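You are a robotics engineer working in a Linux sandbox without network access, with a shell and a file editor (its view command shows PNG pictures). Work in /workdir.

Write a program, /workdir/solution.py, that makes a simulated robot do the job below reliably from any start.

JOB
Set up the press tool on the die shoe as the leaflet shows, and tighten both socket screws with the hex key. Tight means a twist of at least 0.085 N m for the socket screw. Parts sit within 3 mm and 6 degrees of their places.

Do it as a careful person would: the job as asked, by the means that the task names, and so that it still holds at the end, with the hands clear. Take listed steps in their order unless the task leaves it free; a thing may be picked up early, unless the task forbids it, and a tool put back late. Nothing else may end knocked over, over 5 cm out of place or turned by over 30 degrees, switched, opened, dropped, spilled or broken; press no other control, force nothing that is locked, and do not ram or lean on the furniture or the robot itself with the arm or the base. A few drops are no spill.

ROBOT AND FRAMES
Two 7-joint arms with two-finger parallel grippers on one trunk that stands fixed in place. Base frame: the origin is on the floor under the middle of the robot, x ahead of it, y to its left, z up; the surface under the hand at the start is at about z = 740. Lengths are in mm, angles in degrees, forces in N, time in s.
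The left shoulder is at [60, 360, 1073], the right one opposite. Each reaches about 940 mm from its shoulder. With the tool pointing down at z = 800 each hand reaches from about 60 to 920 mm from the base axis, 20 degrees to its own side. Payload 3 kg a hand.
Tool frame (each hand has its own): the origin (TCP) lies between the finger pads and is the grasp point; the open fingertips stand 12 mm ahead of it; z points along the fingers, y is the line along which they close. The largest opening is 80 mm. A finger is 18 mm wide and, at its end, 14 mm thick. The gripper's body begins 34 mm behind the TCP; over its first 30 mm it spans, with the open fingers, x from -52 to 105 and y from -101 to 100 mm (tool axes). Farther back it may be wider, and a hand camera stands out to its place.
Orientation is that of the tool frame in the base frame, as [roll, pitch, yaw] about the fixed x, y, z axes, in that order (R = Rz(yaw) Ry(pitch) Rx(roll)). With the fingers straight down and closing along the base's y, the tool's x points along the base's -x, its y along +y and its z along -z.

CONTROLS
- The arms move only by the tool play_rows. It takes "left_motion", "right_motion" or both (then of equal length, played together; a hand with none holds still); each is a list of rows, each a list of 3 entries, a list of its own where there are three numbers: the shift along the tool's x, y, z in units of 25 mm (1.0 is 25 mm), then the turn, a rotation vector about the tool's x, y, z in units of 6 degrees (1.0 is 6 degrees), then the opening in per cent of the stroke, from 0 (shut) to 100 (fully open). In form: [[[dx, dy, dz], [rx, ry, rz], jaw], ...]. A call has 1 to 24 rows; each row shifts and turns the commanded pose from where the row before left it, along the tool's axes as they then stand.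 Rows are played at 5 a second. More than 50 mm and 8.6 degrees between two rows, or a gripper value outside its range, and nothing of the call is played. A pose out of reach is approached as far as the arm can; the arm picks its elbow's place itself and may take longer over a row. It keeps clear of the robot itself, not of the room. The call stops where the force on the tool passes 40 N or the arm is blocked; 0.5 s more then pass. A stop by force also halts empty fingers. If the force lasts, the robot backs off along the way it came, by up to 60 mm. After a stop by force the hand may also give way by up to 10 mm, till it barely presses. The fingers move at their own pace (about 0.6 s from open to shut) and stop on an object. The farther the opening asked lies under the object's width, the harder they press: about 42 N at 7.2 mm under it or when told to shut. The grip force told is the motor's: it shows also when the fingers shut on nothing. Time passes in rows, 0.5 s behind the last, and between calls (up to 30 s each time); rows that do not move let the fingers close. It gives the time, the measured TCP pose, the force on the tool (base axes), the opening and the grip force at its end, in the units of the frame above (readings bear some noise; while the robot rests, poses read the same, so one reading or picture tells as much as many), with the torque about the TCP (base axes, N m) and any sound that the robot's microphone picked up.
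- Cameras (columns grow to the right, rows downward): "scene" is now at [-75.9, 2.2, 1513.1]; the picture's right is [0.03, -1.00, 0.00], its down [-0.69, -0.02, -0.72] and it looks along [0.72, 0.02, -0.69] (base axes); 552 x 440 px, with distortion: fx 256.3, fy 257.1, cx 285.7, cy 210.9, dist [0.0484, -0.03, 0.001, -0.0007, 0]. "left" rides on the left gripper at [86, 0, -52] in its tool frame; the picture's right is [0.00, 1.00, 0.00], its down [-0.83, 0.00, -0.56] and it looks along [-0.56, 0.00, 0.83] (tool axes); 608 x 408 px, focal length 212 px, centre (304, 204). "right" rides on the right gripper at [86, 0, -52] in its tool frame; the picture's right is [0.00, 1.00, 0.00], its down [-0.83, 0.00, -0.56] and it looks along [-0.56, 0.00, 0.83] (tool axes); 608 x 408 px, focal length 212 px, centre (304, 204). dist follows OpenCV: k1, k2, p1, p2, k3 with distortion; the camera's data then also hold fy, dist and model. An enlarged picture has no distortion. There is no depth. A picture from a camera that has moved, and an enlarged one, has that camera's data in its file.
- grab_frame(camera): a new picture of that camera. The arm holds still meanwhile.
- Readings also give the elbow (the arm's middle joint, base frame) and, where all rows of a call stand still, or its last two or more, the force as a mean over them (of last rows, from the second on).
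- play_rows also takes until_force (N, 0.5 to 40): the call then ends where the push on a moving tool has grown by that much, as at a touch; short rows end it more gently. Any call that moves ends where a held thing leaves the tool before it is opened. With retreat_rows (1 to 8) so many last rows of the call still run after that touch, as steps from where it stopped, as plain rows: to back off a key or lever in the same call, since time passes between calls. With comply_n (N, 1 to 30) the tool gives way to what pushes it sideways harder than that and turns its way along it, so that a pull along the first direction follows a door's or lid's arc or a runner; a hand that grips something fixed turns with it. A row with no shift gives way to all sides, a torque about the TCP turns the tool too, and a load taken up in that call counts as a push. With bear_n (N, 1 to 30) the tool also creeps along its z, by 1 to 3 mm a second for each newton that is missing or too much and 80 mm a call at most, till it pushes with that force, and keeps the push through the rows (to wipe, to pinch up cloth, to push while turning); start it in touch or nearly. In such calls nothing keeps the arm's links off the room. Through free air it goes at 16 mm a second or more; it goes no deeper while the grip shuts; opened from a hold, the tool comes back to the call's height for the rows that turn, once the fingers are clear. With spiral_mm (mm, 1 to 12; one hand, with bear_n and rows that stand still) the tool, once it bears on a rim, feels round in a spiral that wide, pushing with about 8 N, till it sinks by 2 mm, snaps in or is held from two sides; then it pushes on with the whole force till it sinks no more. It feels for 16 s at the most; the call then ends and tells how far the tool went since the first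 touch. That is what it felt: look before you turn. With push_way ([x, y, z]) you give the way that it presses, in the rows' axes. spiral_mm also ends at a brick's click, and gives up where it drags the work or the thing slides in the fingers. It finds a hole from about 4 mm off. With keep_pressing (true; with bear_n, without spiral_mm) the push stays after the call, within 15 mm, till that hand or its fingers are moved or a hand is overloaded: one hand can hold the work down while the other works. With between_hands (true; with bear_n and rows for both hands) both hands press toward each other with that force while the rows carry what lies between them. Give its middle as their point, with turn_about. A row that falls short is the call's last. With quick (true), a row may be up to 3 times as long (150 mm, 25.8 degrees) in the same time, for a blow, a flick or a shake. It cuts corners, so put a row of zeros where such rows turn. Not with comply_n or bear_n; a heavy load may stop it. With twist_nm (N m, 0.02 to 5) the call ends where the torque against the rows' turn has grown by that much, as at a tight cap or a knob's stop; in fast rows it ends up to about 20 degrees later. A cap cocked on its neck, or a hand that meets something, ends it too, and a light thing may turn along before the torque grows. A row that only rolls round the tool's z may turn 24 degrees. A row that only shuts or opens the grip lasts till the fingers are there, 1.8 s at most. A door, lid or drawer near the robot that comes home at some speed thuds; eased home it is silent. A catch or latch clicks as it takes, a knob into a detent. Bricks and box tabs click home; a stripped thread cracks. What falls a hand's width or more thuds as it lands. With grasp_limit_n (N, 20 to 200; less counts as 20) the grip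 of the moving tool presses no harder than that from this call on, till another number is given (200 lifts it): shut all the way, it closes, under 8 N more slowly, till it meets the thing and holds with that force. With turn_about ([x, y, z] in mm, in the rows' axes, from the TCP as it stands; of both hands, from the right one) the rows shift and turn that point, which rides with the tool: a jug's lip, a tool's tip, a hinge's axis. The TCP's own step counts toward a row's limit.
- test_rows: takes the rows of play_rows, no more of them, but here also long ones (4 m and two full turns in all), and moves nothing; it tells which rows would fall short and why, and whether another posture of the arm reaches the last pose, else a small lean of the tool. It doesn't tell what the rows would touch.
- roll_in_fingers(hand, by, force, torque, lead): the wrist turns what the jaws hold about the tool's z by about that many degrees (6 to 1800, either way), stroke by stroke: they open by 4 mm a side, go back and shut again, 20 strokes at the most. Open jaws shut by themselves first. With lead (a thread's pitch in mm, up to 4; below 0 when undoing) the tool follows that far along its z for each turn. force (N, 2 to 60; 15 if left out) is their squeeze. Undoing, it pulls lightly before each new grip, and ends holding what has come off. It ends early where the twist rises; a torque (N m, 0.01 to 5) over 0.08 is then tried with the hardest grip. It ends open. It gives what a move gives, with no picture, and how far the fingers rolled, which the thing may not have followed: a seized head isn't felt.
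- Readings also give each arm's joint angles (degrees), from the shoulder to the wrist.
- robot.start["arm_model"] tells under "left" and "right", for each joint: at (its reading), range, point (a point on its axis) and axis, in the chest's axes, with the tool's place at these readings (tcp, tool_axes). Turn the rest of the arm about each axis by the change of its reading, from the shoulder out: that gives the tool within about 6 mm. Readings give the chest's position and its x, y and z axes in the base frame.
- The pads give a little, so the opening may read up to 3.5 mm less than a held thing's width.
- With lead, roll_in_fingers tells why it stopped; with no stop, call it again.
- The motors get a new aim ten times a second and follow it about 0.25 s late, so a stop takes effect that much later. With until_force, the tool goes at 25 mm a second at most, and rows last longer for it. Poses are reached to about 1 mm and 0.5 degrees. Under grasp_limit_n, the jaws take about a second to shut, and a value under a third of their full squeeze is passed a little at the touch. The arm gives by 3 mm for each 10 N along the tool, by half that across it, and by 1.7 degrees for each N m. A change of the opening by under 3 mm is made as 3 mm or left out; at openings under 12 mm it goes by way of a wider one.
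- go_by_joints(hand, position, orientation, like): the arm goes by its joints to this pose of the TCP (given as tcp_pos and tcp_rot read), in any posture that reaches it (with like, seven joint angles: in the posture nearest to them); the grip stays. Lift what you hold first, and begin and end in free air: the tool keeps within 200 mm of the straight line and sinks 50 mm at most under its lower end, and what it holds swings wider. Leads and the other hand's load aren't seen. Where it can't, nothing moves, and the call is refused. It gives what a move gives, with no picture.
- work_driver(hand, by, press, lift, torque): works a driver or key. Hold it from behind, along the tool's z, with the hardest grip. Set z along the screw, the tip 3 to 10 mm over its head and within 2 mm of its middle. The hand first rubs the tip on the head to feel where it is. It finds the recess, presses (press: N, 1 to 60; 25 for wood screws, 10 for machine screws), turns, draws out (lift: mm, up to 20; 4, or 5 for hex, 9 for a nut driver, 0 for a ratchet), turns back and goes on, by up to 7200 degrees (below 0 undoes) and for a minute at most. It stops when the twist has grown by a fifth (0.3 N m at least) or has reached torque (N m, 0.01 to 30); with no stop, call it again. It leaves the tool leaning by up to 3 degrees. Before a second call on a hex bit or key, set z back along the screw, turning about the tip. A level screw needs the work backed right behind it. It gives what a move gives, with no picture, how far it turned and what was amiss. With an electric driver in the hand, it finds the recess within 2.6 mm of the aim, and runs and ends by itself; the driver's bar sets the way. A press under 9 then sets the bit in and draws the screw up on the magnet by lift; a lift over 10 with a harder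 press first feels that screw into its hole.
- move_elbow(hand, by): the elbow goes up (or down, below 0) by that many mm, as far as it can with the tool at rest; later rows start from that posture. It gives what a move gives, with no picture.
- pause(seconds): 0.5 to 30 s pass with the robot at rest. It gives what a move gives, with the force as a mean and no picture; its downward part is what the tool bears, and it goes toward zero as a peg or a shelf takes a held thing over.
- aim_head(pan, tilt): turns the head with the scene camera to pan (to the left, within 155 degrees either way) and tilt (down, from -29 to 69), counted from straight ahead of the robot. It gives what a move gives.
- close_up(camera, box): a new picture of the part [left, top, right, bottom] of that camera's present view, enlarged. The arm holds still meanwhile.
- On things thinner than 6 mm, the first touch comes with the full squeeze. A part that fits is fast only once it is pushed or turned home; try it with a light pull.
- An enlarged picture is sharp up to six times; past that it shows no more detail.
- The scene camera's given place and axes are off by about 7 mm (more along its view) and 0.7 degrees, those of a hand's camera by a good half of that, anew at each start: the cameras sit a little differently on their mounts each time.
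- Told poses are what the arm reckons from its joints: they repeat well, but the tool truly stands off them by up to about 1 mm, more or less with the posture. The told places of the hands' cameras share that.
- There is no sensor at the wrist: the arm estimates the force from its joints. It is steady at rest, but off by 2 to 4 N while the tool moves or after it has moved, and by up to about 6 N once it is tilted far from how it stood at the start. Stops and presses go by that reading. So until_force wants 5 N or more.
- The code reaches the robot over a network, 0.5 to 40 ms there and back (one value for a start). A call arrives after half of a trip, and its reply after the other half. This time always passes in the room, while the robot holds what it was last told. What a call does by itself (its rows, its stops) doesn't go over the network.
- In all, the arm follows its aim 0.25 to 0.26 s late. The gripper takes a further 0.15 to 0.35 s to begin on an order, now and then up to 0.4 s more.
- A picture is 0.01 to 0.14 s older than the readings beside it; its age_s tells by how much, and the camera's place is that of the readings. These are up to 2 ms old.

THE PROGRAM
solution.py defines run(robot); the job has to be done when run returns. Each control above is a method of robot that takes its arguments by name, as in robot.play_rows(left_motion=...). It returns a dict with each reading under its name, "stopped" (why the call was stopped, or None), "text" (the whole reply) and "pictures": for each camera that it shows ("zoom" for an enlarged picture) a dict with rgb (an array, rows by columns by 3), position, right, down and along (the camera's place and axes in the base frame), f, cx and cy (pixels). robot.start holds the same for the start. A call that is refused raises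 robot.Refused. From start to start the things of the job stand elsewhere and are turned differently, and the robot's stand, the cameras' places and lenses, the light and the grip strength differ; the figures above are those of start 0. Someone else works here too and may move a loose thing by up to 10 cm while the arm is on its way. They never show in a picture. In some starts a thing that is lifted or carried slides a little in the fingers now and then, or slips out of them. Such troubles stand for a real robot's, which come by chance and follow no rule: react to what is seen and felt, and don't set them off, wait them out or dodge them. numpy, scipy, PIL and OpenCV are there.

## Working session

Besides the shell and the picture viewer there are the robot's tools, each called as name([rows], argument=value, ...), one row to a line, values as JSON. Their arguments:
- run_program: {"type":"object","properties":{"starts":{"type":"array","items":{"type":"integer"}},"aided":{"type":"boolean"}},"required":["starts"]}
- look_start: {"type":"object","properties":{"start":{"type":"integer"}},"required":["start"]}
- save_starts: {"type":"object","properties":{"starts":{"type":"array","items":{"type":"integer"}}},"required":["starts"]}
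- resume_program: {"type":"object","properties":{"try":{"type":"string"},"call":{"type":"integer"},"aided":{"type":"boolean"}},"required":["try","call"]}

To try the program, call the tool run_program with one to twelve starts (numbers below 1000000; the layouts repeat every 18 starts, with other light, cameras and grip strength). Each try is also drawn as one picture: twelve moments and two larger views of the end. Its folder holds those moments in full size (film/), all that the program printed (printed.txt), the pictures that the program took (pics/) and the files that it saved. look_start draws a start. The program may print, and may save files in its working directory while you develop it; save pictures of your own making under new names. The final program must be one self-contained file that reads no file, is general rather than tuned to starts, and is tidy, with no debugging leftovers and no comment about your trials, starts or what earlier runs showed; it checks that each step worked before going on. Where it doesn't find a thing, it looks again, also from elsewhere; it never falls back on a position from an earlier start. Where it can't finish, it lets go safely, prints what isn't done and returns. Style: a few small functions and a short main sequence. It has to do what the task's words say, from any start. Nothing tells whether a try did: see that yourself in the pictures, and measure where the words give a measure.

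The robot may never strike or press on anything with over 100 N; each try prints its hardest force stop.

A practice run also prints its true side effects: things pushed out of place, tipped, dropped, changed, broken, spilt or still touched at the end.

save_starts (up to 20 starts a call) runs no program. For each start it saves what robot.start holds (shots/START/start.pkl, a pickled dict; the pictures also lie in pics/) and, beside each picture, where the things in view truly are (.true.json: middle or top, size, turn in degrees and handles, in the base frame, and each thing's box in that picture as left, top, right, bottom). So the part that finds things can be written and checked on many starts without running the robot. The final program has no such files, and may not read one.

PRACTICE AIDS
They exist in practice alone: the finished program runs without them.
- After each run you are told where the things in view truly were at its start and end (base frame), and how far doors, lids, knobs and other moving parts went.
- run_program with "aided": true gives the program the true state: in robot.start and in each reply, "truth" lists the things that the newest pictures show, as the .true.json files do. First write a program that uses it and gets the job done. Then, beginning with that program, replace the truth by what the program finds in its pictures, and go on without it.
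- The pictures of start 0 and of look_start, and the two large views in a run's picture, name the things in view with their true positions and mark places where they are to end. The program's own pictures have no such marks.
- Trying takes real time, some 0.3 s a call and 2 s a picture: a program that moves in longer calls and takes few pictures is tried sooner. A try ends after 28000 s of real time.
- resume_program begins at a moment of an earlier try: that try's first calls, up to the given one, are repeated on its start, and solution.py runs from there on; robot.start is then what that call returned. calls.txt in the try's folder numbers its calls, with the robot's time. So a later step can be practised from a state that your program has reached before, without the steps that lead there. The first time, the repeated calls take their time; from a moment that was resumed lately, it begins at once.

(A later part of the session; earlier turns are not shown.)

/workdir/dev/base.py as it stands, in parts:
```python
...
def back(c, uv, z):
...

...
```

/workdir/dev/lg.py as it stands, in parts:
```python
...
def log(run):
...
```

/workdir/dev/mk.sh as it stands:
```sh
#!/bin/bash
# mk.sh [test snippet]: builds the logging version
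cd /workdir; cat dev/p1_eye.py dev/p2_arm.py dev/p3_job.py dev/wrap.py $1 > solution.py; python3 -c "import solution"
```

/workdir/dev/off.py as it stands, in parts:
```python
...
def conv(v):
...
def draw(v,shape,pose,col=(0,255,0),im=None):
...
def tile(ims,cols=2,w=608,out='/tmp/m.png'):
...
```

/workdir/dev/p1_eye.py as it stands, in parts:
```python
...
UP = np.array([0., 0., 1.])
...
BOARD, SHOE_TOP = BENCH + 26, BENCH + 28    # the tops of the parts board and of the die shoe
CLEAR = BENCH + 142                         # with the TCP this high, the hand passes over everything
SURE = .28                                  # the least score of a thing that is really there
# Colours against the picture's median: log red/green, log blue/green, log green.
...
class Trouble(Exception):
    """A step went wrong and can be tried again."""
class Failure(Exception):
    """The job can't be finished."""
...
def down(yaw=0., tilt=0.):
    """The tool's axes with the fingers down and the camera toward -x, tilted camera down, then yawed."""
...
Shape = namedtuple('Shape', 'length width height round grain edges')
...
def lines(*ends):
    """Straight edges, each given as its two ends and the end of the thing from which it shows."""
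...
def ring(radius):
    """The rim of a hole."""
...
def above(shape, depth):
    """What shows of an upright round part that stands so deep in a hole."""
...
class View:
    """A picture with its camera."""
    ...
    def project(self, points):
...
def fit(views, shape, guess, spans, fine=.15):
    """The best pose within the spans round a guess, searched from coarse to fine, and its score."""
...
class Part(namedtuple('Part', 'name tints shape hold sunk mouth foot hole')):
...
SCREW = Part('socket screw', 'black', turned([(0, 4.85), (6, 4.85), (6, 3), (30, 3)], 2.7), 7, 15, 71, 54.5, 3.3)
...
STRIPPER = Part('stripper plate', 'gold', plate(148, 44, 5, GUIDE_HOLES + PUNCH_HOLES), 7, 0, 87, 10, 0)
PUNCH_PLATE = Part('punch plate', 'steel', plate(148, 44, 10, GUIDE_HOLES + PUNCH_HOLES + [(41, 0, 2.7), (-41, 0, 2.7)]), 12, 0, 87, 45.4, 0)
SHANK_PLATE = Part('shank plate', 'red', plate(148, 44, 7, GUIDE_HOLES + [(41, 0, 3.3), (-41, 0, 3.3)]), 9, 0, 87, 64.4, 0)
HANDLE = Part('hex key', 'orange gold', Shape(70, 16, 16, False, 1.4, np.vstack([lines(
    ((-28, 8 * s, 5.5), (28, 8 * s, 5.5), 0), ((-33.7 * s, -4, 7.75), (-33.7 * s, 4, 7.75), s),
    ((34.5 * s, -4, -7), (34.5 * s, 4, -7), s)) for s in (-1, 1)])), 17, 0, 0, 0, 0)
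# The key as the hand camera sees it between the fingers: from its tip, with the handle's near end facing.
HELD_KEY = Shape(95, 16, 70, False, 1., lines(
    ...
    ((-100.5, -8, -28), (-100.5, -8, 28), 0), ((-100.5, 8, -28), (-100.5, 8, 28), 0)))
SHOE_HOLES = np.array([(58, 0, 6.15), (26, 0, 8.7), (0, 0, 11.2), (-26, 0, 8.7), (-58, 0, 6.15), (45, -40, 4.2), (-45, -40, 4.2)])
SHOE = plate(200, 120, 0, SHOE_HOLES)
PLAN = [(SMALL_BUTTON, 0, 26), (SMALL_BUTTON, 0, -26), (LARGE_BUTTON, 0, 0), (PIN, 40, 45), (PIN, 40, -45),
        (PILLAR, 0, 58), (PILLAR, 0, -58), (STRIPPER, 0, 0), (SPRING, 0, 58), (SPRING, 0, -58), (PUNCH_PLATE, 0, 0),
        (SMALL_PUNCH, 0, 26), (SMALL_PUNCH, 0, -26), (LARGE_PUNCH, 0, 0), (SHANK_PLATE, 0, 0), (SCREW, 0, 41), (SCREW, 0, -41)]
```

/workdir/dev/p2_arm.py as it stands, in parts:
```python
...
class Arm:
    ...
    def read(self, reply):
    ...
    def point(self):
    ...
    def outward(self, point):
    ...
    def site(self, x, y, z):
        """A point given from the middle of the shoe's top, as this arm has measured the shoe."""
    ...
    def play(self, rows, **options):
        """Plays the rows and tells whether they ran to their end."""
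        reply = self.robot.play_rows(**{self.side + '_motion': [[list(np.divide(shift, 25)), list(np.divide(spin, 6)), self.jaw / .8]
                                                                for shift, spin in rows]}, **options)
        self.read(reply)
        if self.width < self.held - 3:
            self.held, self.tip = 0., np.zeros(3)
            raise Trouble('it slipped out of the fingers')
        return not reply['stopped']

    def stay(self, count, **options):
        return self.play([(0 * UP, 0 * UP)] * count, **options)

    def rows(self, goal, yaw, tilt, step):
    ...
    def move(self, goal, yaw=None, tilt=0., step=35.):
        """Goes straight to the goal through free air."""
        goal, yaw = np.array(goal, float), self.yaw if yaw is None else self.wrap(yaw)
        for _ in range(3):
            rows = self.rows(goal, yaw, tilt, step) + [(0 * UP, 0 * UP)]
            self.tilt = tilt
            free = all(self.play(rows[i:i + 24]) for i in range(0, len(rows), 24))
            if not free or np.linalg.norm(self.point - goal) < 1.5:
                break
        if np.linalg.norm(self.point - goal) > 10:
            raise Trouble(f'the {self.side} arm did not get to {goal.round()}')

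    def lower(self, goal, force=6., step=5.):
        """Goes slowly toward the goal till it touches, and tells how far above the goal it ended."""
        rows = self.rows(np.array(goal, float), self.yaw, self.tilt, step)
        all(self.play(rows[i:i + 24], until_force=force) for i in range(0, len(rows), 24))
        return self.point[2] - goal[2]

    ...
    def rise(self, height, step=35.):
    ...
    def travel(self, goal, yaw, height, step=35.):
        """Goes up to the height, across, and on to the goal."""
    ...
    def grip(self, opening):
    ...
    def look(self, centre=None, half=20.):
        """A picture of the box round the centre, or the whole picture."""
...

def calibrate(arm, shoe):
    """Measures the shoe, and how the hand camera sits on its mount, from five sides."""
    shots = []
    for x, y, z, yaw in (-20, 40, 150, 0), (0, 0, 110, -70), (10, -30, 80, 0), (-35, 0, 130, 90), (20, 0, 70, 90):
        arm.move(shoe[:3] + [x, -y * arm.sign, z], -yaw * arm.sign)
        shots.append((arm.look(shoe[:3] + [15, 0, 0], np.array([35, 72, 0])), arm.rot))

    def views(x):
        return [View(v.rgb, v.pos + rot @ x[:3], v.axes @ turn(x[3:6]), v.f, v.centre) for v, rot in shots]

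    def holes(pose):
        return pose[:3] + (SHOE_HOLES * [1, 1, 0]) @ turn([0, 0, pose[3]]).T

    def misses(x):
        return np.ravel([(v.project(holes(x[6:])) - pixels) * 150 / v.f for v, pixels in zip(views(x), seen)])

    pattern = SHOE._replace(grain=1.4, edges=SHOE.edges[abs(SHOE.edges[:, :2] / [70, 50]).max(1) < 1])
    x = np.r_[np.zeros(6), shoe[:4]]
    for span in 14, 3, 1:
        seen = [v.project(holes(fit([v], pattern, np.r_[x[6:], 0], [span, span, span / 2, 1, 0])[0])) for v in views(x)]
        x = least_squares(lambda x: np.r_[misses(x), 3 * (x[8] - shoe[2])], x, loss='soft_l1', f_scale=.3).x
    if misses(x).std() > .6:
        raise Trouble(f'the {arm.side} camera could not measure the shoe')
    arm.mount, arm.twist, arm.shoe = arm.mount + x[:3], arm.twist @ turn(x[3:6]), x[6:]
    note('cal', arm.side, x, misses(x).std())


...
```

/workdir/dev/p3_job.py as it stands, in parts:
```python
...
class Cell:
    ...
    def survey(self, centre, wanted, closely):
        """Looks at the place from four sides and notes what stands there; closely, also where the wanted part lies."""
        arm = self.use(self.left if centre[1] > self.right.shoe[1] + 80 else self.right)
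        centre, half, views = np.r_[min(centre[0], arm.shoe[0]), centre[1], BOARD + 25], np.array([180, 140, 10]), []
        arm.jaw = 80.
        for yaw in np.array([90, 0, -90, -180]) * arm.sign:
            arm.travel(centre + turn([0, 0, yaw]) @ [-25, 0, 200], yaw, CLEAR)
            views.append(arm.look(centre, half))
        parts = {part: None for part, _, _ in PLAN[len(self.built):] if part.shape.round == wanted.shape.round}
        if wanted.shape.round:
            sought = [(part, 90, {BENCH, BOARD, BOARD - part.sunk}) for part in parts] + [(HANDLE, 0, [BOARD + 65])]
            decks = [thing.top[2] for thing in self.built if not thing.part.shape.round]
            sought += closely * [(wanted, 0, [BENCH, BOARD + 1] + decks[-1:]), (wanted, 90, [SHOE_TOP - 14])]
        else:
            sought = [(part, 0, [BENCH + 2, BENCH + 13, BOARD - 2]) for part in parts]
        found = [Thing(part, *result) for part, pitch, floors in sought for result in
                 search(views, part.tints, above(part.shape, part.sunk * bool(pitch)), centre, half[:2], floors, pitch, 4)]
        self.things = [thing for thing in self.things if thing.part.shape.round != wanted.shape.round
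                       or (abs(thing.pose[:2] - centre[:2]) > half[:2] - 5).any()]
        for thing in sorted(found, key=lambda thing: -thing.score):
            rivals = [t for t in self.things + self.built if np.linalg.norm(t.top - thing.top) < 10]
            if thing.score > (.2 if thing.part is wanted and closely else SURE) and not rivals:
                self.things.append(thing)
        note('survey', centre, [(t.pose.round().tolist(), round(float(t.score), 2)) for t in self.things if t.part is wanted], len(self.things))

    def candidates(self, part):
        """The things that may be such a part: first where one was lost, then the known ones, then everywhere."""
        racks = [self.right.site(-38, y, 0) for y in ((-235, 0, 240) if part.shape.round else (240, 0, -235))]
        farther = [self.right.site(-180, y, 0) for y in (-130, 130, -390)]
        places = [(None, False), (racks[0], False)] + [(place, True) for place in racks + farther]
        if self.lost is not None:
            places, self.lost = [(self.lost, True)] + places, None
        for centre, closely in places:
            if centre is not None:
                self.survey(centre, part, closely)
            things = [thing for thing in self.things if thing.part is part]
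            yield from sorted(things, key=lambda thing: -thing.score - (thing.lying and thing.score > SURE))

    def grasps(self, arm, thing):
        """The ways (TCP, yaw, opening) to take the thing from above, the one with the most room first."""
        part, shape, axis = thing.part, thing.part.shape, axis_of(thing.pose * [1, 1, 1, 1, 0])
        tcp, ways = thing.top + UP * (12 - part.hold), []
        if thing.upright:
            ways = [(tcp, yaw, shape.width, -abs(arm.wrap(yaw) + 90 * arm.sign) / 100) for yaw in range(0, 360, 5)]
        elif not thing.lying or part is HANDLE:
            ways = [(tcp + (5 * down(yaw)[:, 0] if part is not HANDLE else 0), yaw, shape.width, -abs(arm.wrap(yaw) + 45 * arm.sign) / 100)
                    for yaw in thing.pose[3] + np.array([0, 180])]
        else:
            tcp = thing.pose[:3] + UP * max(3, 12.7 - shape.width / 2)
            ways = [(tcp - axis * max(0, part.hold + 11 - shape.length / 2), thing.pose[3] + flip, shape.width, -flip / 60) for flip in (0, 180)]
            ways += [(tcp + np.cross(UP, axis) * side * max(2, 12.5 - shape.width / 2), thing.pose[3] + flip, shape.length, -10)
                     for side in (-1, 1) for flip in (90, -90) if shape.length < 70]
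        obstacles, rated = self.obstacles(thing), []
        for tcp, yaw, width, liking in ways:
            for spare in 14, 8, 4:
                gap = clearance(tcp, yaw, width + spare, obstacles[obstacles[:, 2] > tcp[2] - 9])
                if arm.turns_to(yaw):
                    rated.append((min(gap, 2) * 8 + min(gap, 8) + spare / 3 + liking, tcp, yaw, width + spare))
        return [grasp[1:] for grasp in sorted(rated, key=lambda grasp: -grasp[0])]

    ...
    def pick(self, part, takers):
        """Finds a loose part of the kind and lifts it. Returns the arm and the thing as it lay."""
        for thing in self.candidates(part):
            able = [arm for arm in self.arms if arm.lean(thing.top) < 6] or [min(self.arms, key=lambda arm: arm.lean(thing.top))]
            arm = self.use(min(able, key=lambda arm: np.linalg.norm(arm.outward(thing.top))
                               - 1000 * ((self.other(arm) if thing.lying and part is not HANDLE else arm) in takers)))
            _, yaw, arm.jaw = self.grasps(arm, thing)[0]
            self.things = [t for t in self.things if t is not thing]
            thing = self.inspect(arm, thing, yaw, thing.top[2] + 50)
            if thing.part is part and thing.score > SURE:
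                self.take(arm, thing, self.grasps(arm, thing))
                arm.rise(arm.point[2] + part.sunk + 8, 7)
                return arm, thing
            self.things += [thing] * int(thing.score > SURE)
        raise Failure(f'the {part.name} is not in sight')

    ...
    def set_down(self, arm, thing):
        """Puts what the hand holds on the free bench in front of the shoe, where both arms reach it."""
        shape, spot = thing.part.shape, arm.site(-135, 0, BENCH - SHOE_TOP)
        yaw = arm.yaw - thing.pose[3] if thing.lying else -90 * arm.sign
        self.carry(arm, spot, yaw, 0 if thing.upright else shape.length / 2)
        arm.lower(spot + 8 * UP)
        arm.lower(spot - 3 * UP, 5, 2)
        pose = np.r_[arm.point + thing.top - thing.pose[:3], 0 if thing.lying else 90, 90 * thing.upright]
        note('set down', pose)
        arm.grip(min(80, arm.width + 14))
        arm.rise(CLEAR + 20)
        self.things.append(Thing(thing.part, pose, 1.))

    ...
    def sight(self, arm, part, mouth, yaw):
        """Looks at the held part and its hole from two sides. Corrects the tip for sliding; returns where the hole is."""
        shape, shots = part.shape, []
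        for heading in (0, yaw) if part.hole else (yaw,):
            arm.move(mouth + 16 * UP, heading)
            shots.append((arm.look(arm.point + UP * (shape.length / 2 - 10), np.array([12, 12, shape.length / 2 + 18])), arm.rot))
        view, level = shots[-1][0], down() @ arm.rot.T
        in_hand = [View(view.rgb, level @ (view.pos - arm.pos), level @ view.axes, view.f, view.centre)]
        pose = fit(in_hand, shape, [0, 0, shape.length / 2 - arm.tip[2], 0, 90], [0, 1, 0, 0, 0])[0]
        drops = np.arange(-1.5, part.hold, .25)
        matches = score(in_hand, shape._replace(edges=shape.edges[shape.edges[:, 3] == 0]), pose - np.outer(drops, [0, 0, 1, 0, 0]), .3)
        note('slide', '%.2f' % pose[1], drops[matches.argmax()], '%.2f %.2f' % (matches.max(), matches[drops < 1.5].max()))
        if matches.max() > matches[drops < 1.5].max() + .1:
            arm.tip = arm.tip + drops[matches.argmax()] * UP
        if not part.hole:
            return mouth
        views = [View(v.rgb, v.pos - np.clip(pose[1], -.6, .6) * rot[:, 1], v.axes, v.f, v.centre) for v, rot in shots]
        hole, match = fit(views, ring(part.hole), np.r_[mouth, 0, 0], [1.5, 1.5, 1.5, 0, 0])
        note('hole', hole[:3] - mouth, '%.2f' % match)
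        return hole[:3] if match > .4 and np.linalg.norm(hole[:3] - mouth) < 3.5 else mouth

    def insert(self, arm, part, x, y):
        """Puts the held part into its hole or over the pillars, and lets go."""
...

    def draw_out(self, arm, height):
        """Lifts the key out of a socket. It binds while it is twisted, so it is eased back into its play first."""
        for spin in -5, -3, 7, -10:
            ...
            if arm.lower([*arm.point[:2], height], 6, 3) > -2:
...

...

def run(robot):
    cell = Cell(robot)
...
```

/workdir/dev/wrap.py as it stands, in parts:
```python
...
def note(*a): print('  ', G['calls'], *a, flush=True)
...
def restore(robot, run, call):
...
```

```bash
cd /workdir; python3 - <<'E'
s = open('dev/p1_eye.py').read()
a, b = s.index('# The key as the hand camera'), s.index('SHOE_HOLES =')
s = s[:a] + '''# The held key from its tip: the end of the shaft, and the far edge of the handle, which tells how low it hangs.
KEY_TIP = Shape(95, 4, 95, True, .6, lines(
    ((0, -1, 1.2), (0, 1, 1.2), 0), ((0, -1.5, 0), (1.3, -2.2, 0), 0), ((0, 1.5, 0), (1.3, 2.2, 0), 0),
    ((1.5, -2.2, 0), (12, -2.2, 0), 0), ((1.5, 2.2, 0), (12, 2.2, 0), 0),
    ((102.75, -4, -33.7), (102.75, 0, -33.7), 0), ((102.75, 0, -33.7), (102.75, 4, -33.7), 0)))
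''' + s[b:]
open('dev/p1_eye.py', 'w').write(s)
E
cat > /tmp/k.py <<'E'
import sys; sys.path.insert(0,'/workdir/dev')
from off import *
ims=[]
for run,J in (('033_start8',[18,19,20,21]),('033_start9',[18,19,20,21]),('032_start4',[0,1,2,3])):
    V,_=lg.log(run); V=[conv(v) for v in V]
    for j in J:
        v=V[j]; fr=down()@v.tR.T; w=View(v.rgb,fr@(v.pos-v.tp),fr@v.axes,v.f,v.centre); t=time.time()
        p,m=fit([w],KEY_TIP,np.array([0,0,-96,0,90.]),[7,2.5,5,0,0]); print(v.tag,down()@p[:3],'%.2f'%m,'%.1fs'%(time.time()-t))
        c=w.project(p[:3]); k=4; A=np.array([[k,0,100-k*c[0]],[0,k,100-k*c[1]]]); z=View(cv2.warpAffine(w.rgb,A,(200,200)),w.pos,w.axes,w.f*k,(w.centre-.5)*k+A[:,2]+.5)
        ims.append(draw(z,KEY_TIP,p))
tile(ims,6)
E
python3 /tmp/k.py
```

```text
55 job [ 1.21 -1.4  97.58] 0.74 0.1s
60 job [ 1.73 -1.   96.93] 0.76 0.1s
64 job [ 1.33 -1.36 98.1 ] 0.74 0.1s
68 job [-7.69 -1.7  92.52] 0.44 0.1s
56 job [ 2.63  0.4  95.17] 0.67 0.1s
62 job [ 1.9   0.17 94.71] 0.76 0.1s
66 job [ 1.82  0.26 95.15] 0.76 0.1s
70 job [-5.34 -0.52 95.65] 0.43 0.1s
519 job [-1.06  0.15 95.76] 0.50 0.0s
520 job [-2.26 -0.42 98.4 ] 0.43 0.1s
525 job [-0.4   0.04 95.48] 0.71 0.0s
526 job [-1.89 -0.39 98.28] 0.62 0.1s
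```

View /tmp/m.png

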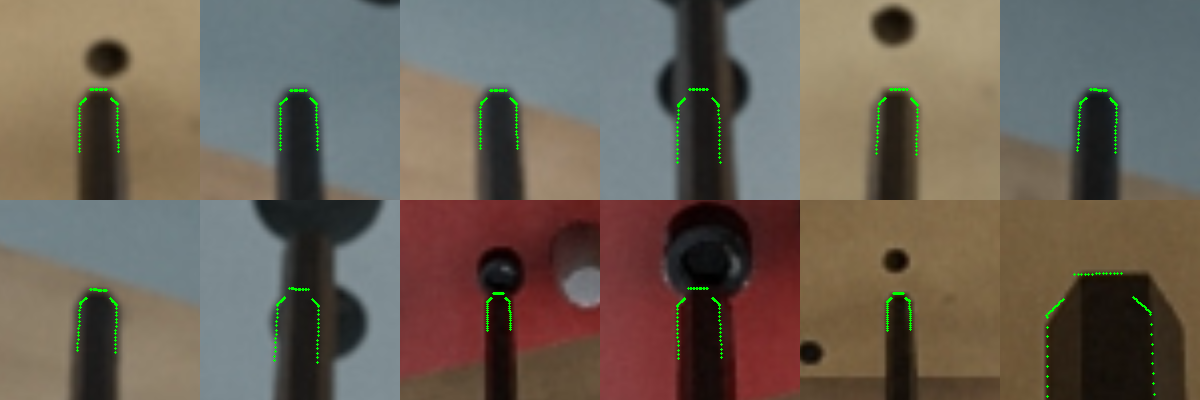

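```bash
cd /workdir; python3 - <<'E'
s = open('dev/p1_eye.py').read()
a, b = s.index('KEY_TIP = '), s.index('SHOE_HOLES =')
s = s[:a] + '''KEY_TIP = Shape(95, 5.8, 95, True, .6, np.vstack([lines(
    ((0, 0, 1.3), (0, 1.3 * s, 1.3), 0), ((0, 1.5 * s, 0), (2, 2.85 * s, 0), 0), ((2, 2.85 * s, 0), (12, 2.85 * s, 0), 0),
    ((102.75, 0, -33.7), (102.75, 4 * s, -33.7), 0)) for s in (-1, 1)]))
''' + s[b:]
open('dev/p1_eye.py', 'w').write(s)

s = open('dev/p2_arm.py').read()
s = s.replace('''

def calibrate(''', '''
    def in_hand(self, view):
        """The view as from a hand that points straight down at the origin, as it stands now."""
        level = down() @ self.rot.T
        return [View(view.rgb, level @ (view.pos - self.pos), level @ view.axes, view.f, view.centre)]


def calibrate(''')
s = s.replace('''        rows = self.rows(np.array(goal, float), self.yaw, self.tilt, step)
        all(self.play(rows[i:i + 24], until_force=force) for i in range(0, len(rows), 24))
''', '''        self.play(self.rows(np.array(goal, float), self.yaw, self.tilt, step), until_force=force)
''').replace('''            rows = self.rows(goal, yaw, tilt, step) + [(0 * UP, 0 * UP)]
            self.tilt = tilt
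            free = all(self.play(rows[i:i + 24]) for i in range(0, len(rows), 24))
            if not free or np''', '''            rows = self.rows(goal, yaw, tilt, step) + [(0 * UP, 0 * UP)]
            self.tilt = tilt
            if not self.play(rows) or np''')
a, b = s.index('        reply = self.robot.play_rows('), s.index('    def stay(')
s = s[:a] + '''        rows = [[list(np.divide(shift, 25)), list(np.divide(spin, 6)), self.jaw / .8] for shift, spin in rows]
        for i in range(0, len(rows), 24):
            reply = self.robot.play_rows(**{self.side + '_motion': rows[i:i + 24]}, **options)
            self.read(reply)
            if self.width < self.held - 3:
                self.held, self.tip = 0., np.zeros(3)
                raise Trouble('it slipped out of the fingers')
            if reply['stopped']:
                return False
        return True

''' + s[b:]
open('dev/p2_arm.py', 'w').write(s)

s = open('dev/p3_job.py').read()
s = s.replace('''        view, level = shots[-1][0], down() @ arm.rot.T
        in_hand = [View(view.rgb, level @ (view.pos - arm.pos), level @ view.axes, view.f, view.centre)]
''', '''        in_hand = arm.in_hand(shots[-1][0])
''')
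a, b = s.index('    def draw_out('), s.index('def run(robot)')
s = s[:a] + '''    def find_tip(self, arm):
        """Measures where the key's tip hangs; it can swing and slide between the pads. Returns the picture."""
        view = arm.look(arm.pos + arm.rot @ [0, 0, 52], np.array([30, 30, 58]))
        pose, match = fit(arm.in_hand(view), KEY_TIP, np.r_[down() @ arm.tip, 0, 90], [6, 2, 5, 0, 0])
        note('tip', down() @ pose[:3], '%.2f' % match)
        if match > .55:
            arm.tip = down() @ pose[:3]
        return view

    def draw_out(self, arm, height):
        """Lifts the key out of a socket. It binds while it is twisted, so it is eased back into its play first."""
        for spin in -5, -3, 7, -10:
            arm.play([(-UP / 2, spin / 2 * UP)] * 2 + [(0 * UP, 0 * UP)])
            if arm.play(arm.rows(np.r_[arm.point[:2], height], arm.yaw, 0, 4), until_force=9):
                return
            note('binds', arm.point, arm.torque)
        raise Trouble('the key sticks in the screw')

    def stroke(self, arm, screw):
        """Sets the key into the screw and turns it by up to 240 degrees. Returns the tip's height and whether the screw resisted."""
        out = arm.outward(screw)
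        start = np.degrees(np.arctan2(out[1], out[0])) + 168
        arm.travel(screw + 22 * UP, start, screw[2] + 22 if np.linalg.norm(arm.point[:2] - screw[:2]) < 9 else SHOE_TOP + 105)
        self.find_tip(arm)
        arm.move(screw + 11 * UP)
        arm.lower(screw - 12 * UP, 5, 3)
        z0 = arm.point[2]
        if abs(arm.tip[0]) > 1:
            arm.play(arm.rows(arm.point, arm.yaw - 60, 0, 9), bear_n=5, twist_nm=.3)
            arm.tip[0] = 0
            arm.play(arm.rows(np.r_[screw[:2], arm.point[2]], arm.yaw, 0, 1))
        resisted = not arm.play([(0 * UP, 12 * UP)] * round((arm.yaw - start + 240) / 12), bear_n=5, twist_nm=.3)
        note('stroke', '%.1f>%.1f' % (z0 - SHOE_TOP, arm.point[2] - SHOE_TOP), arm.point[:2] - screw[:2], resisted, '%.0f' % (start - arm.yaw), arm.torque, arm.width)
        height = arm.point[2]
        self.draw_out(arm, height + 23)
        return height, resisted

    def tighten(self):
        """Runs both screws down by turns, so that the shank plate stays level, and puts the key back."""
        arm, thing = self.pick(HANDLE, [self.right])
        home, yaw = np.r_[thing.pose[:2], BOARD], arm.yaw
        arm.tip = arm.tip + [0, 0, 87]
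        screws = [thing.top - 3.5 * UP for thing in self.built if thing.part is SCREW]
        note('screws', *(screw - arm.site(x, y, 0) for screw, (_, x, y) in zip(screws, PLAN[-2:])))
        stops, i = [0, 0], 1
        for _ in range(50):
            screws[i][2], resisted = self.stroke(arm, screws[i])
            stops[i] = (stops[i] + 1) * resisted
            if min(stops) >= 2:
                break
            if stops[1 - i] <= stops[i] and (resisted or screws[i][2] < screws[1 - i][2] - 1.2):
                i = 1 - i
        arm.travel(home + 16 * UP, yaw, SHOE_TOP + 105)
        hole, match = fit([self.find_tip(arm)], ring(3.), np.r_[home, 0, 0], [2, 2, 0, 0, 0])
        note('holder', hole[:3] - home, match)
        arm.lower(hole[:3] + 4 * UP, step=3)
        note('key back', arm.lower(hole[:3] - 22 * UP, step=4))
        arm.grip(34)
        arm.rise(CLEAR + 60)
        if min(stops) < 2:
            raise Failure('the screws did not get tight')


''' + s[b:]
s = s.replace("elif not thing.lying or part is HANDLE:", "elif not thing.lying:").replace("thing.lying and part is not HANDLE else", "thing.lying else")
s = s.replace("if part.shape.round == wanted.shape.round}\n        if wanted.shape.round:", "if (part in PLATES) == (wanted in PLATES)}\n        if wanted not in PLATES:")
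s = s.replace("[(HANDLE, 0, [BOARD + 65])]", "[(HANDLE, 0, [BOARD + 66])]").replace("if thing.part.shape.round != wanted.shape.round", "if (thing.part in PLATES) != (wanted in PLATES)")
s = s.replace("((-235, 0, 240) if part.shape.round else (240, 0, -235))", "((240, 0, -235) if part in PLATES else (-235, 0, 240))")
open('dev/p3_job.py', 'w').write(s)
s = open('dev/p1_eye.py').read()
s = s.replace("HANDLE = Part(", "PLATES = STRIPPER, PUNCH_PLATE, SHANK_PLATE\nHANDLE = Part(")
open('dev/p1_eye.py', 'w').write(s)
E
python3 /tmp/k.py; cat > dev/t15.py <<'E'
def job(robot):
    c = restore(robot, '028_start4', 518)
    for a in c.arms: a.read(robot.start)
    c.tighten()
E
dev/mk.sh dev/t15.py
```

```text
55 job [ 1.08 -1.1  97.64] 0.63 0.1s
60 job [ 1.53 -1.09 97.  ] 0.64 0.1s
64 job [ 1.2  -1.33 98.17] 0.66 0.1s
68 job [ 7.04 -1.11 94.94] 0.41 0.1s
56 job [ 2.48  0.03 95.22] 0.60 0.1s
62 job [ 1.74  0.06 94.77] 0.64 0.1s
66 job [ 1.66  0.13 95.21] 0.65 0.1s
70 job [ 5.87  0.56 93.46] 0.34 0.1s
519 job [ 2.43  0.22 94.42] 0.41 0.0s
520 job [ 7.32  0.75 93.85] 0.45 0.1s
525 job [-0.92  0.1  95.68] 0.58 0.0s
526 job [-1.93  0.26 98.27] 0.65 0.1s
```

resume_program(try="028_start4", call=518, aided=true)

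```text
start 4: the program ran to its end; ended at 1364 s after 256 calls; force stops 1, the hardest at 40 N; side effects: none; picture: runs/034_start4/film.png
truly, at the start (base frame, mm): large die button middle [443.0, -333.0, 778.0], turned -13.0 degrees; large punch middle [511.0, -358.0, 771.0], turned -90.0 degrees; small die button middle [584.0, -241.0, 778.0], turned 180.0 degrees; small punch middle [511.0, -248.0, 771.0], turned -90.0 degrees; small die button middle [550.0, -386.0, 778.0], turned -50.0 degrees; small punch middle [511.0, -303.0, 771.0], turned -90.0 degrees; guide pillar middle [667.0, -303.0, 800.0], turned -90.0 degrees; gauge pin middle [433.0, -413.0, 764.0], turned -90.0 degrees; die spring middle [630.0, -267.0, 781.0], turned 94.0 degrees; guide pillar middle [667.0, -358.0, 800.0], turned -90.0 degrees; gauge pin middle [511.0, -413.0, 764.0], turned -90.0 degrees; die spring middle [621.0, -361.0, 781.0], turned 95.0 degrees; stripper plate middle [553.0, 160.0, 764.0], turned -90.0 degrees; punch plate middle [468.0, 160.0, 767.0], turned -90.0 degrees; shank plate middle [638.0, 160.0, 778.0], turned -90.0 degrees; socket screw middle [589.0, -358.0, 766.0], turned -90.0 degrees
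truly, at the end (base frame, mm): large die button middle [588.0, -80.0, 766.0], turned -12.0 degrees; large punch middle [588.0, -80.0, 806.0], turned -99.0 degrees; small die button middle [588.0, -54.0, 766.0], turned 176.0 degrees; small punch middle [588.0, -106.0, 806.0], turned -90.0 degrees; small die button middle [588.0, -106.0, 766.0], turned -61.0 degrees; small punch middle [589.0, -54.0, 806.0], turned -100.0 degrees; guide pillar middle [587.0, -138.0, 800.0], turned -82.0 degrees; gauge pin middle [628.0, -125.0, 773.0], turned -90.0 degrees; die spring middle [587.0, -137.0, 798.0], turned 92.0 degrees; guide pillar middle [589.0, -22.0, 800.0], turned -101.0 degrees; gauge pin middle [628.0, -35.0, 773.0], turned -90.0 degrees; die spring middle [589.0, -22.0, 798.0], turned 96.0 degrees; stripper plate middle [588.0, -80.0, 780.0], turned -91.0 degrees; punch plate middle [588.0, -80.0, 818.0], turned -92.0 degrees; shank plate middle [589.0, -80.0, 848.0], turned -92.0 degrees; socket screw middle [587.0, -121.0, 830.0], turned -50.0 degrees
END 774 1363.8
```

```bash
cd /workdir; grep -v ' q \|TRUE' runs/034_start4/log.txt | cut -c1-140
```

```text
== 518 t 0 ()
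   522 inspect [ 665.92 -412.36  838.74    0.13    0.  ] [('hex key', [666.1, -413.0, 839.3, 180.2, -1.1], 0.65)]
   522 grasp right [ 666.14 -413.01  842.27] 360.1753807765623 30
   526 screws [-0.6  -0.58 79.36] [-0.78  0.01 79.45]
   532 tip [-0.01 -0.11 98.05] 0.63
   535 stroke 82.3>78.1 [0.32 0.03] False 240 0.0 15.2
   542 tip [-0.5  -0.22 98.27] 0.64
   545 stroke 80.8>78.0 [1.61 0.12] False 240 0.1 15.2
   550 tip [-0.28 -0.24 98.35] 0.64
   553 stroke 80.0>77.2 [ 0.53 -0.15] False 240 -0.1 15.2
   558 tip [-0.18 -0.07 98.32] 0.64
   561 stroke 80.8>76.8 [0.53 0.13] False 240 0.02 15.2
   568 tip [-0.08  0.1  97.98] 0.61
   571 stroke 78.2>77.5 [-0.01 -0.04] False 240 0.06 15.2
   576 tip [ 0.1  -0.08 98.08] 0.62
   579 stroke 79.6>79.1 [ 0.03 -0.13] False 240 0.05 15.2
   584 tip [-0.31 -0.36 98.13] 0.60
   587 stroke 79.2>76.4 [ 0.45 -0.89] False 240 -0.14 15.2
   592 tip [ 0.05 -0.18 98.09] 0.62
   595 stroke 76.3>75.7 [-0.28 -0.77] False 240 -0.06 15.2
   600 tip [-0.08  0.19 98.02] 0.64
   603 stroke 79.4>78.9 [0.85 1.26] False 240 -0.1 15.2
   608 tip [-0.23  0.02 98.15] 0.61
   611 stroke 78.9>74.5 [ 0.29 -0.47] False 240 -0.03 15.2
   618 tip [-0.28 -0.11 98.31] 0.66
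   621 stroke 80.5>76.2 [ 1.67 -0.03] False 241 -0.13 15.2
   626 tip [ 0.07 -0.32 98.18] 0.62
   629 stroke 80.1>75.8 [ 0.99 -0.1 ] False 240 -0.19 15.2
   634 tip [-0.33 -0.02 97.98] 0.66
   637 stroke 78.3>77.8 [ 1.01 -0.24] False 240 0.09 15.2
   642 tip [-0.31 -0.06 98.03] 0.62
   645 stroke 77.8>75.1 [ 1.31 -0.03] False 240 0.04 15.2
   650 tip [-0.11 -0.28 98.11] 0.67
   653 stroke 78.6>74.7 [ 0.7  -0.14] False 240 -0.03 15.2
   658 tip [-0.12 -0.3  98.06] 0.62
   661 stroke 76.8>73.9 [ 0.63 -0.14] False 240 -0.08 15.2
   666 tip [-0.01 -0.21 98.12] 0.63
   669 stroke 77.9>73.6 [0.7  0.18] False 240 -0.03 15.2
   674 tip [-0.25 -0.07 98.03] 0.65
   677 stroke 75.8>73.2 [ 0.75 -0.03] False 240 0.11 15.2
   684 tip [-0.21 -0.19 98.19] 0.62
   687 stroke 76.8>74.1 [ 0.43 -0.51] False 240 -0.05 15.2
   692 tip [-0.08 -0.11 98.01] 0.67
   695 stroke 76.6>73.5 [ 0.5  -0.47] False 240 -0.08 15.2
   700 tip [-0.2  -0.15 98.16] 0.61
   703 stroke 75.9>73.1 [ 0.76 -0.24] False 240 0.02 15.2
   708 tip [-0.04 -0.06 98.03] 0.66
   711 stroke 75.7>73.0 [ 0.16 -0.27] False 240 0.0 15.2
   716 tip [ 0.06 -0.26 98.02] 0.63
   719 stroke 76.5>72.7 [-0.03 -0.66] True 178 0.09 15.2
   726 tip [-0.17 -0.12 98.11] 0.64
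   729 stroke 76.7>74.1 [1.67 0.4 ] False 240 0.04 15.2
   734 tip [ 0.04 -0.23 98.21] 0.68
   737 stroke 76.6>72.7 [0.99 0.5 ] False 240 0.0 15.2
   742 tip [ 0.   -0.15 98.17] 0.63
   745 stroke 75.9>72.3 [ 1.99 -0.19] True 84 0.06 15.2
   751 tip [-0.28 -0.21 98.14] 0.60
   754 stroke 72.5>72.4 [-0.14  0.24] True 3 0.04 15.3
   760 tip [-0.3  -0.23 97.98] 0.63
   763 stroke 76.2>72.5 [1.28 0.25] True 151 -0.03 15.2
   770 tip [-0.59 -0.03 98.28] 0.67
   770 holder [0.56 0.09 0.  ] 0.7407798767089844
   772 key back 0.6275079214268544
END 774 1363.8
```

```bash
cd /workdir
python3 - <<'E'
s = open('dev/p3_job.py').read()
a, b = s.index('    def stroke('), s.index("        arm.travel(home + 16 * UP")
s = s[:a] + '''    def stroke(self, arm, head):
        """Sets the key into the screw head and turns it by up to four flats. Returns the head's place and whether it resisted."""
        out = arm.outward(head)
        start = np.degrees(np.arctan2(out[1], out[0])) + 170
        arm.travel(head + 17 * UP, start, head[2] + 17 if np.linalg.norm(arm.point[:2] - head[:2]) < 9 else SHOE_TOP + 105)
        pose, match = fit([self.find_tip(arm)], above(SCREW.shape, 24.5), np.r_[head - 15 * UP, 0, 90], [2, 2, 0, 0, 0])
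        note('head', pose[:2] - head[:2], '%.2f' % match)
        head = pose[:3] + 15 * UP if match > SURE else head
        arm.move(head + 6 * UP)
        arm.lower(head - 10 * UP, 5, 3)
        z0 = arm.point[2]
        if abs(arm.tip[0]) > 1:
            arm.play(arm.rows(arm.point, arm.yaw - 61, 0, 9), bear_n=5, twist_nm=.3)
            arm.tip[0] = 0
            arm.play(arm.rows(np.r_[head[:2], arm.point[2]], arm.yaw, 0, 1))
        resisted = not arm.play([(0 * UP, 12.3 * UP)] * round((arm.yaw - start + 246) / 12.3), bear_n=5, twist_nm=.3)
        note('stroke', '%.1f: %.1f>%.1f' % (head[2] - SHOE_TOP - SOCKET, z0 - SHOE_TOP, arm.point[2] - SHOE_TOP), arm.point[:2] - head[:2], resisted, '%.0f' % (start - arm.yaw), arm.torque, arm.width)
        depth = head[2] - arm.point[2]
        self.draw_out(arm, head[2] + 19)
        return head - UP * max(0, depth - SOCKET), resisted and depth > SOCKET - 2

    def tighten(self):
        """Runs both screws down by turns, so that the shank plate stays level, and puts the key back."""
        arm, thing = self.pick(HANDLE, [self.right])
        home, yaw = np.r_[thing.pose[:2], BOARD], arm.yaw
        arm.tip = arm.tip + [0, 0, 87]
        heads = [thing.top for thing in self.built if thing.part is SCREW]
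        stops, i = [0, 0], 1
        for _ in range(50):
            heads[i], resisted = self.stroke(arm, heads[i])
            stops[i] = (stops[i] + 1) * resisted
            if min(stops) >= 2:
                break
            if stops[1 - i] <= stops[i] and (resisted or heads[i][2] < heads[1 - i][2] - 1.2):
                i = 1 - i
''' + s[b:]
open('dev/p3_job.py', 'w').write(s)
s = open('dev/p1_eye.py').read()
s = s.replace("SURE = .28", "SOCKET = 4.6                                # how deep the key goes into a screw head\nSURE = .28")
open('dev/p1_eye.py', 'w').write(s)
E
sed -i 's/if match > .55:/if match > .5:/' dev/p3_job.py; dev/mk.sh dev/t15.py
```

```text
(no output)
```

resume_program(try="028_start4", call=518, aided=true)

```text
start 4: the program ran to its end; ended at 1270 s after 206 calls; force stops 0; side effects: none; picture: runs/035_start4/film.png
truly, at the start (base frame, mm): large die button middle [443.0, -333.0, 778.0], turned -13.0 degrees; large punch middle [511.0, -358.0, 771.0], turned -90.0 degrees; small die button middle [584.0, -241.0, 778.0], turned 180.0 degrees; small punch middle [511.0, -248.0, 771.0], turned -90.0 degrees; small die button middle [550.0, -386.0, 778.0], turned -50.0 degrees; small punch middle [511.0, -303.0, 771.0], turned -90.0 degrees; guide pillar middle [667.0, -303.0, 800.0], turned -90.0 degrees; gauge pin middle [433.0, -413.0, 764.0], turned -90.0 degrees; die spring middle [630.0, -267.0, 781.0], turned 94.0 degrees; guide pillar middle [667.0, -358.0, 800.0], turned -90.0 degrees; gauge pin middle [511.0, -413.0, 764.0], turned -90.0 degrees; die spring middle [621.0, -361.0, 781.0], turned 95.0 degrees; stripper plate middle [553.0, 160.0, 764.0], turned -90.0 degrees; punch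 plate middle [468.0, 160.0, 767.0], turned -90.0 degrees; shank plate middle [638.0, 160.0, 778.0], turned -90.0 degrees; socket screw middle [589.0, -358.0, 766.0], turned -90.0 degrees
truly, at the end (base frame, mm): guide pillar middle [587.0, -138.0, 800.0], turned -95.0 degrees; gauge pin middle [628.0, -125.0, 773.0], turned -90.0 degrees; guide pillar middle [589.0, -22.0, 800.0], turned -101.0 degrees; gauge pin middle [628.0, -35.0, 773.0], turned -90.0 degrees; die spring middle [589.0, -21.0, 798.0], turned 92.0 degrees; stripper plate middle [588.0, -80.0, 780.0], turned -91.0 degrees; punch plate middle [589.0, -79.0, 818.0], turned -91.0 degrees; shank plate middle [588.0, -79.0, 848.0], turned -92.0 degrees; t-handle hex key middle [667.0, -413.0, 796.0], turned 0.0 degrees; pin cap middle [548.0, 438.0, 758.0], turned -90.0 degrees; pin cap middle [548.0, 395.0, 758.0], turned -90.0 degrees; wing nut middle [493.0, 395.0, 762.0], turned -90.0 degrees; three-pin cam middle [628.0, 396.0, 762.0], turned -90.0 degrees; pin cap middle [548.0, 352.0, 758.0], turned -90.0 degrees; spindle bush middle [438.0, 430.0, 756.0], turned -90.0 degrees; latch bar middle [446.0, 580.0, 764.0], turned -90.0 degrees
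END 724 1269.8
```

```bash
cd /workdir; grep -v ' q \|TRUE\|tip' runs/035_start4/log.txt | cut -c1-140
```

```text
== 518 t 0 ()
   523 inspect [ 665.92 -412.36  838.74    0.13    0.  ] [('hex key', [666.1, -413.2, 839.1, 180.0, -0.0], 0.64)]
   523 grasp right [ 666.13 -413.17  842.08] 360.0366921123093 30
   532 head [0.61 0.34] 0.56
   535 stroke 78.3: 79.1>78.1 [ 0.02 -1.27] False 246 0.01 15.2
   540 head [ 0.29 -0.81] 0.57
   543 stroke 78.1: 78.0>77.4 [-0.41  0.22] False 246 -0.14 15.2
   548 head [0.21 0.15] 0.59
   551 stroke 77.4: 77.8>77.0 [-0.8   0.12] False 246 0.09 15.2
   558 head [1.87 0.2 ] 0.57
   561 stroke 78.3: 81.1>78.2 [-0.53 -0.16] False 246 0.06 15.2
   566 head [0.21 0.25] 0.63
   569 stroke 78.2: 78.3>77.5 [-0.66 -0.23] False 246 -0.19 15.2
   574 head [ 0.21 -0.11] 0.54
   577 stroke 77.5: 77.4>76.5 [ 0.2  -0.26] False 246 -0.01 15.2
   582 head [0.18 0.39] 0.58
   585 stroke 76.5: 76.6>76.0 [-0.15 -0.55] False 246 -0.11 15.2
   590 head [-0.1  -0.24] 0.59
   593 stroke 76.0: 76.0>75.2 [ 0.06 -0.62] False 246 -0.08 15.2
   600 head [0.   0.31] 0.59
   603 stroke 77.0: 76.8>76.0 [-0.04 -0.21] False 246 -0.19 15.2
   608 head [ 0.35 -0.12] 0.57
   611 stroke 76.0: 76.1>75.2 [-0.69  0.04] False 246 -0.15 15.2
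   616 head [0.06 0.15] 0.58
   619 stroke 75.2: 75.3>74.7 [-0.19  0.03] False 246 -0.04 15.2
   624 head [ 0.35 -0.04] 0.57
   627 stroke 74.7: 74.8>74.0 [-0.34 -0.25] False 246 -0.1 15.2
   632 head [0.28 0.13] 0.55
   635 stroke 74.0: 74.2>73.4 [-0.69 -0.01] False 246 -0.17 15.2
   642 head [-0.17  0.03] 0.57
   645 stroke 75.2: 75.3>74.7 [ 0.12 -0.48] False 246 -0.18 15.2
   650 head [0.19 0.  ] 0.57
   653 stroke 74.7: 74.8>74.0 [-0.31 -0.01] False 246 -0.13 15.2
   658 head [-0.1   0.07] 0.60
   661 stroke 74.0: 74.0>73.3 [ 0.32 -0.27] False 246 0.01 15.2
   666 head [ 0.14 -0.01] 0.58
   669 stroke 73.3: 73.4>72.8 [-0.16 -0.2 ] False 246 0.03 15.2
   674 head [0.16 0.04] 0.60
   677 stroke 72.8: 73.0>72.7 [-0.05 -0.76] True 116 -0.07 15.2
   683 head [-1.87  0.33] 0.57
   688 stroke 73.4: 80.4>76.0 [-0.15 -0.04] False 246 -0.09 15.2
   693 head [0.38 0.46] 0.51
   696 stroke 73.4: 72.8>72.6 [ 0.51 -0.75] True 109 -0.11 15.2
   702 head [0.17 0.68] 0.57
   705 stroke 72.7: 72.4>72.3 [ 0.55 -0.21] True 6 0.05 15.3
   711 head [ 0.13 -0.18] 0.55
   714 stroke 72.6: 75.0>72.6 [-0.22 -0.12] True 56 0.04 15.2
   720 holder [0.34 0.21 0.  ] 0.7154465402875628
   722 key back 0.06309935313549886
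END 724 1269.8
```

```bash
cd /workdir; dev/mk.sh; grep -c note solution.py
```

```text
28
```

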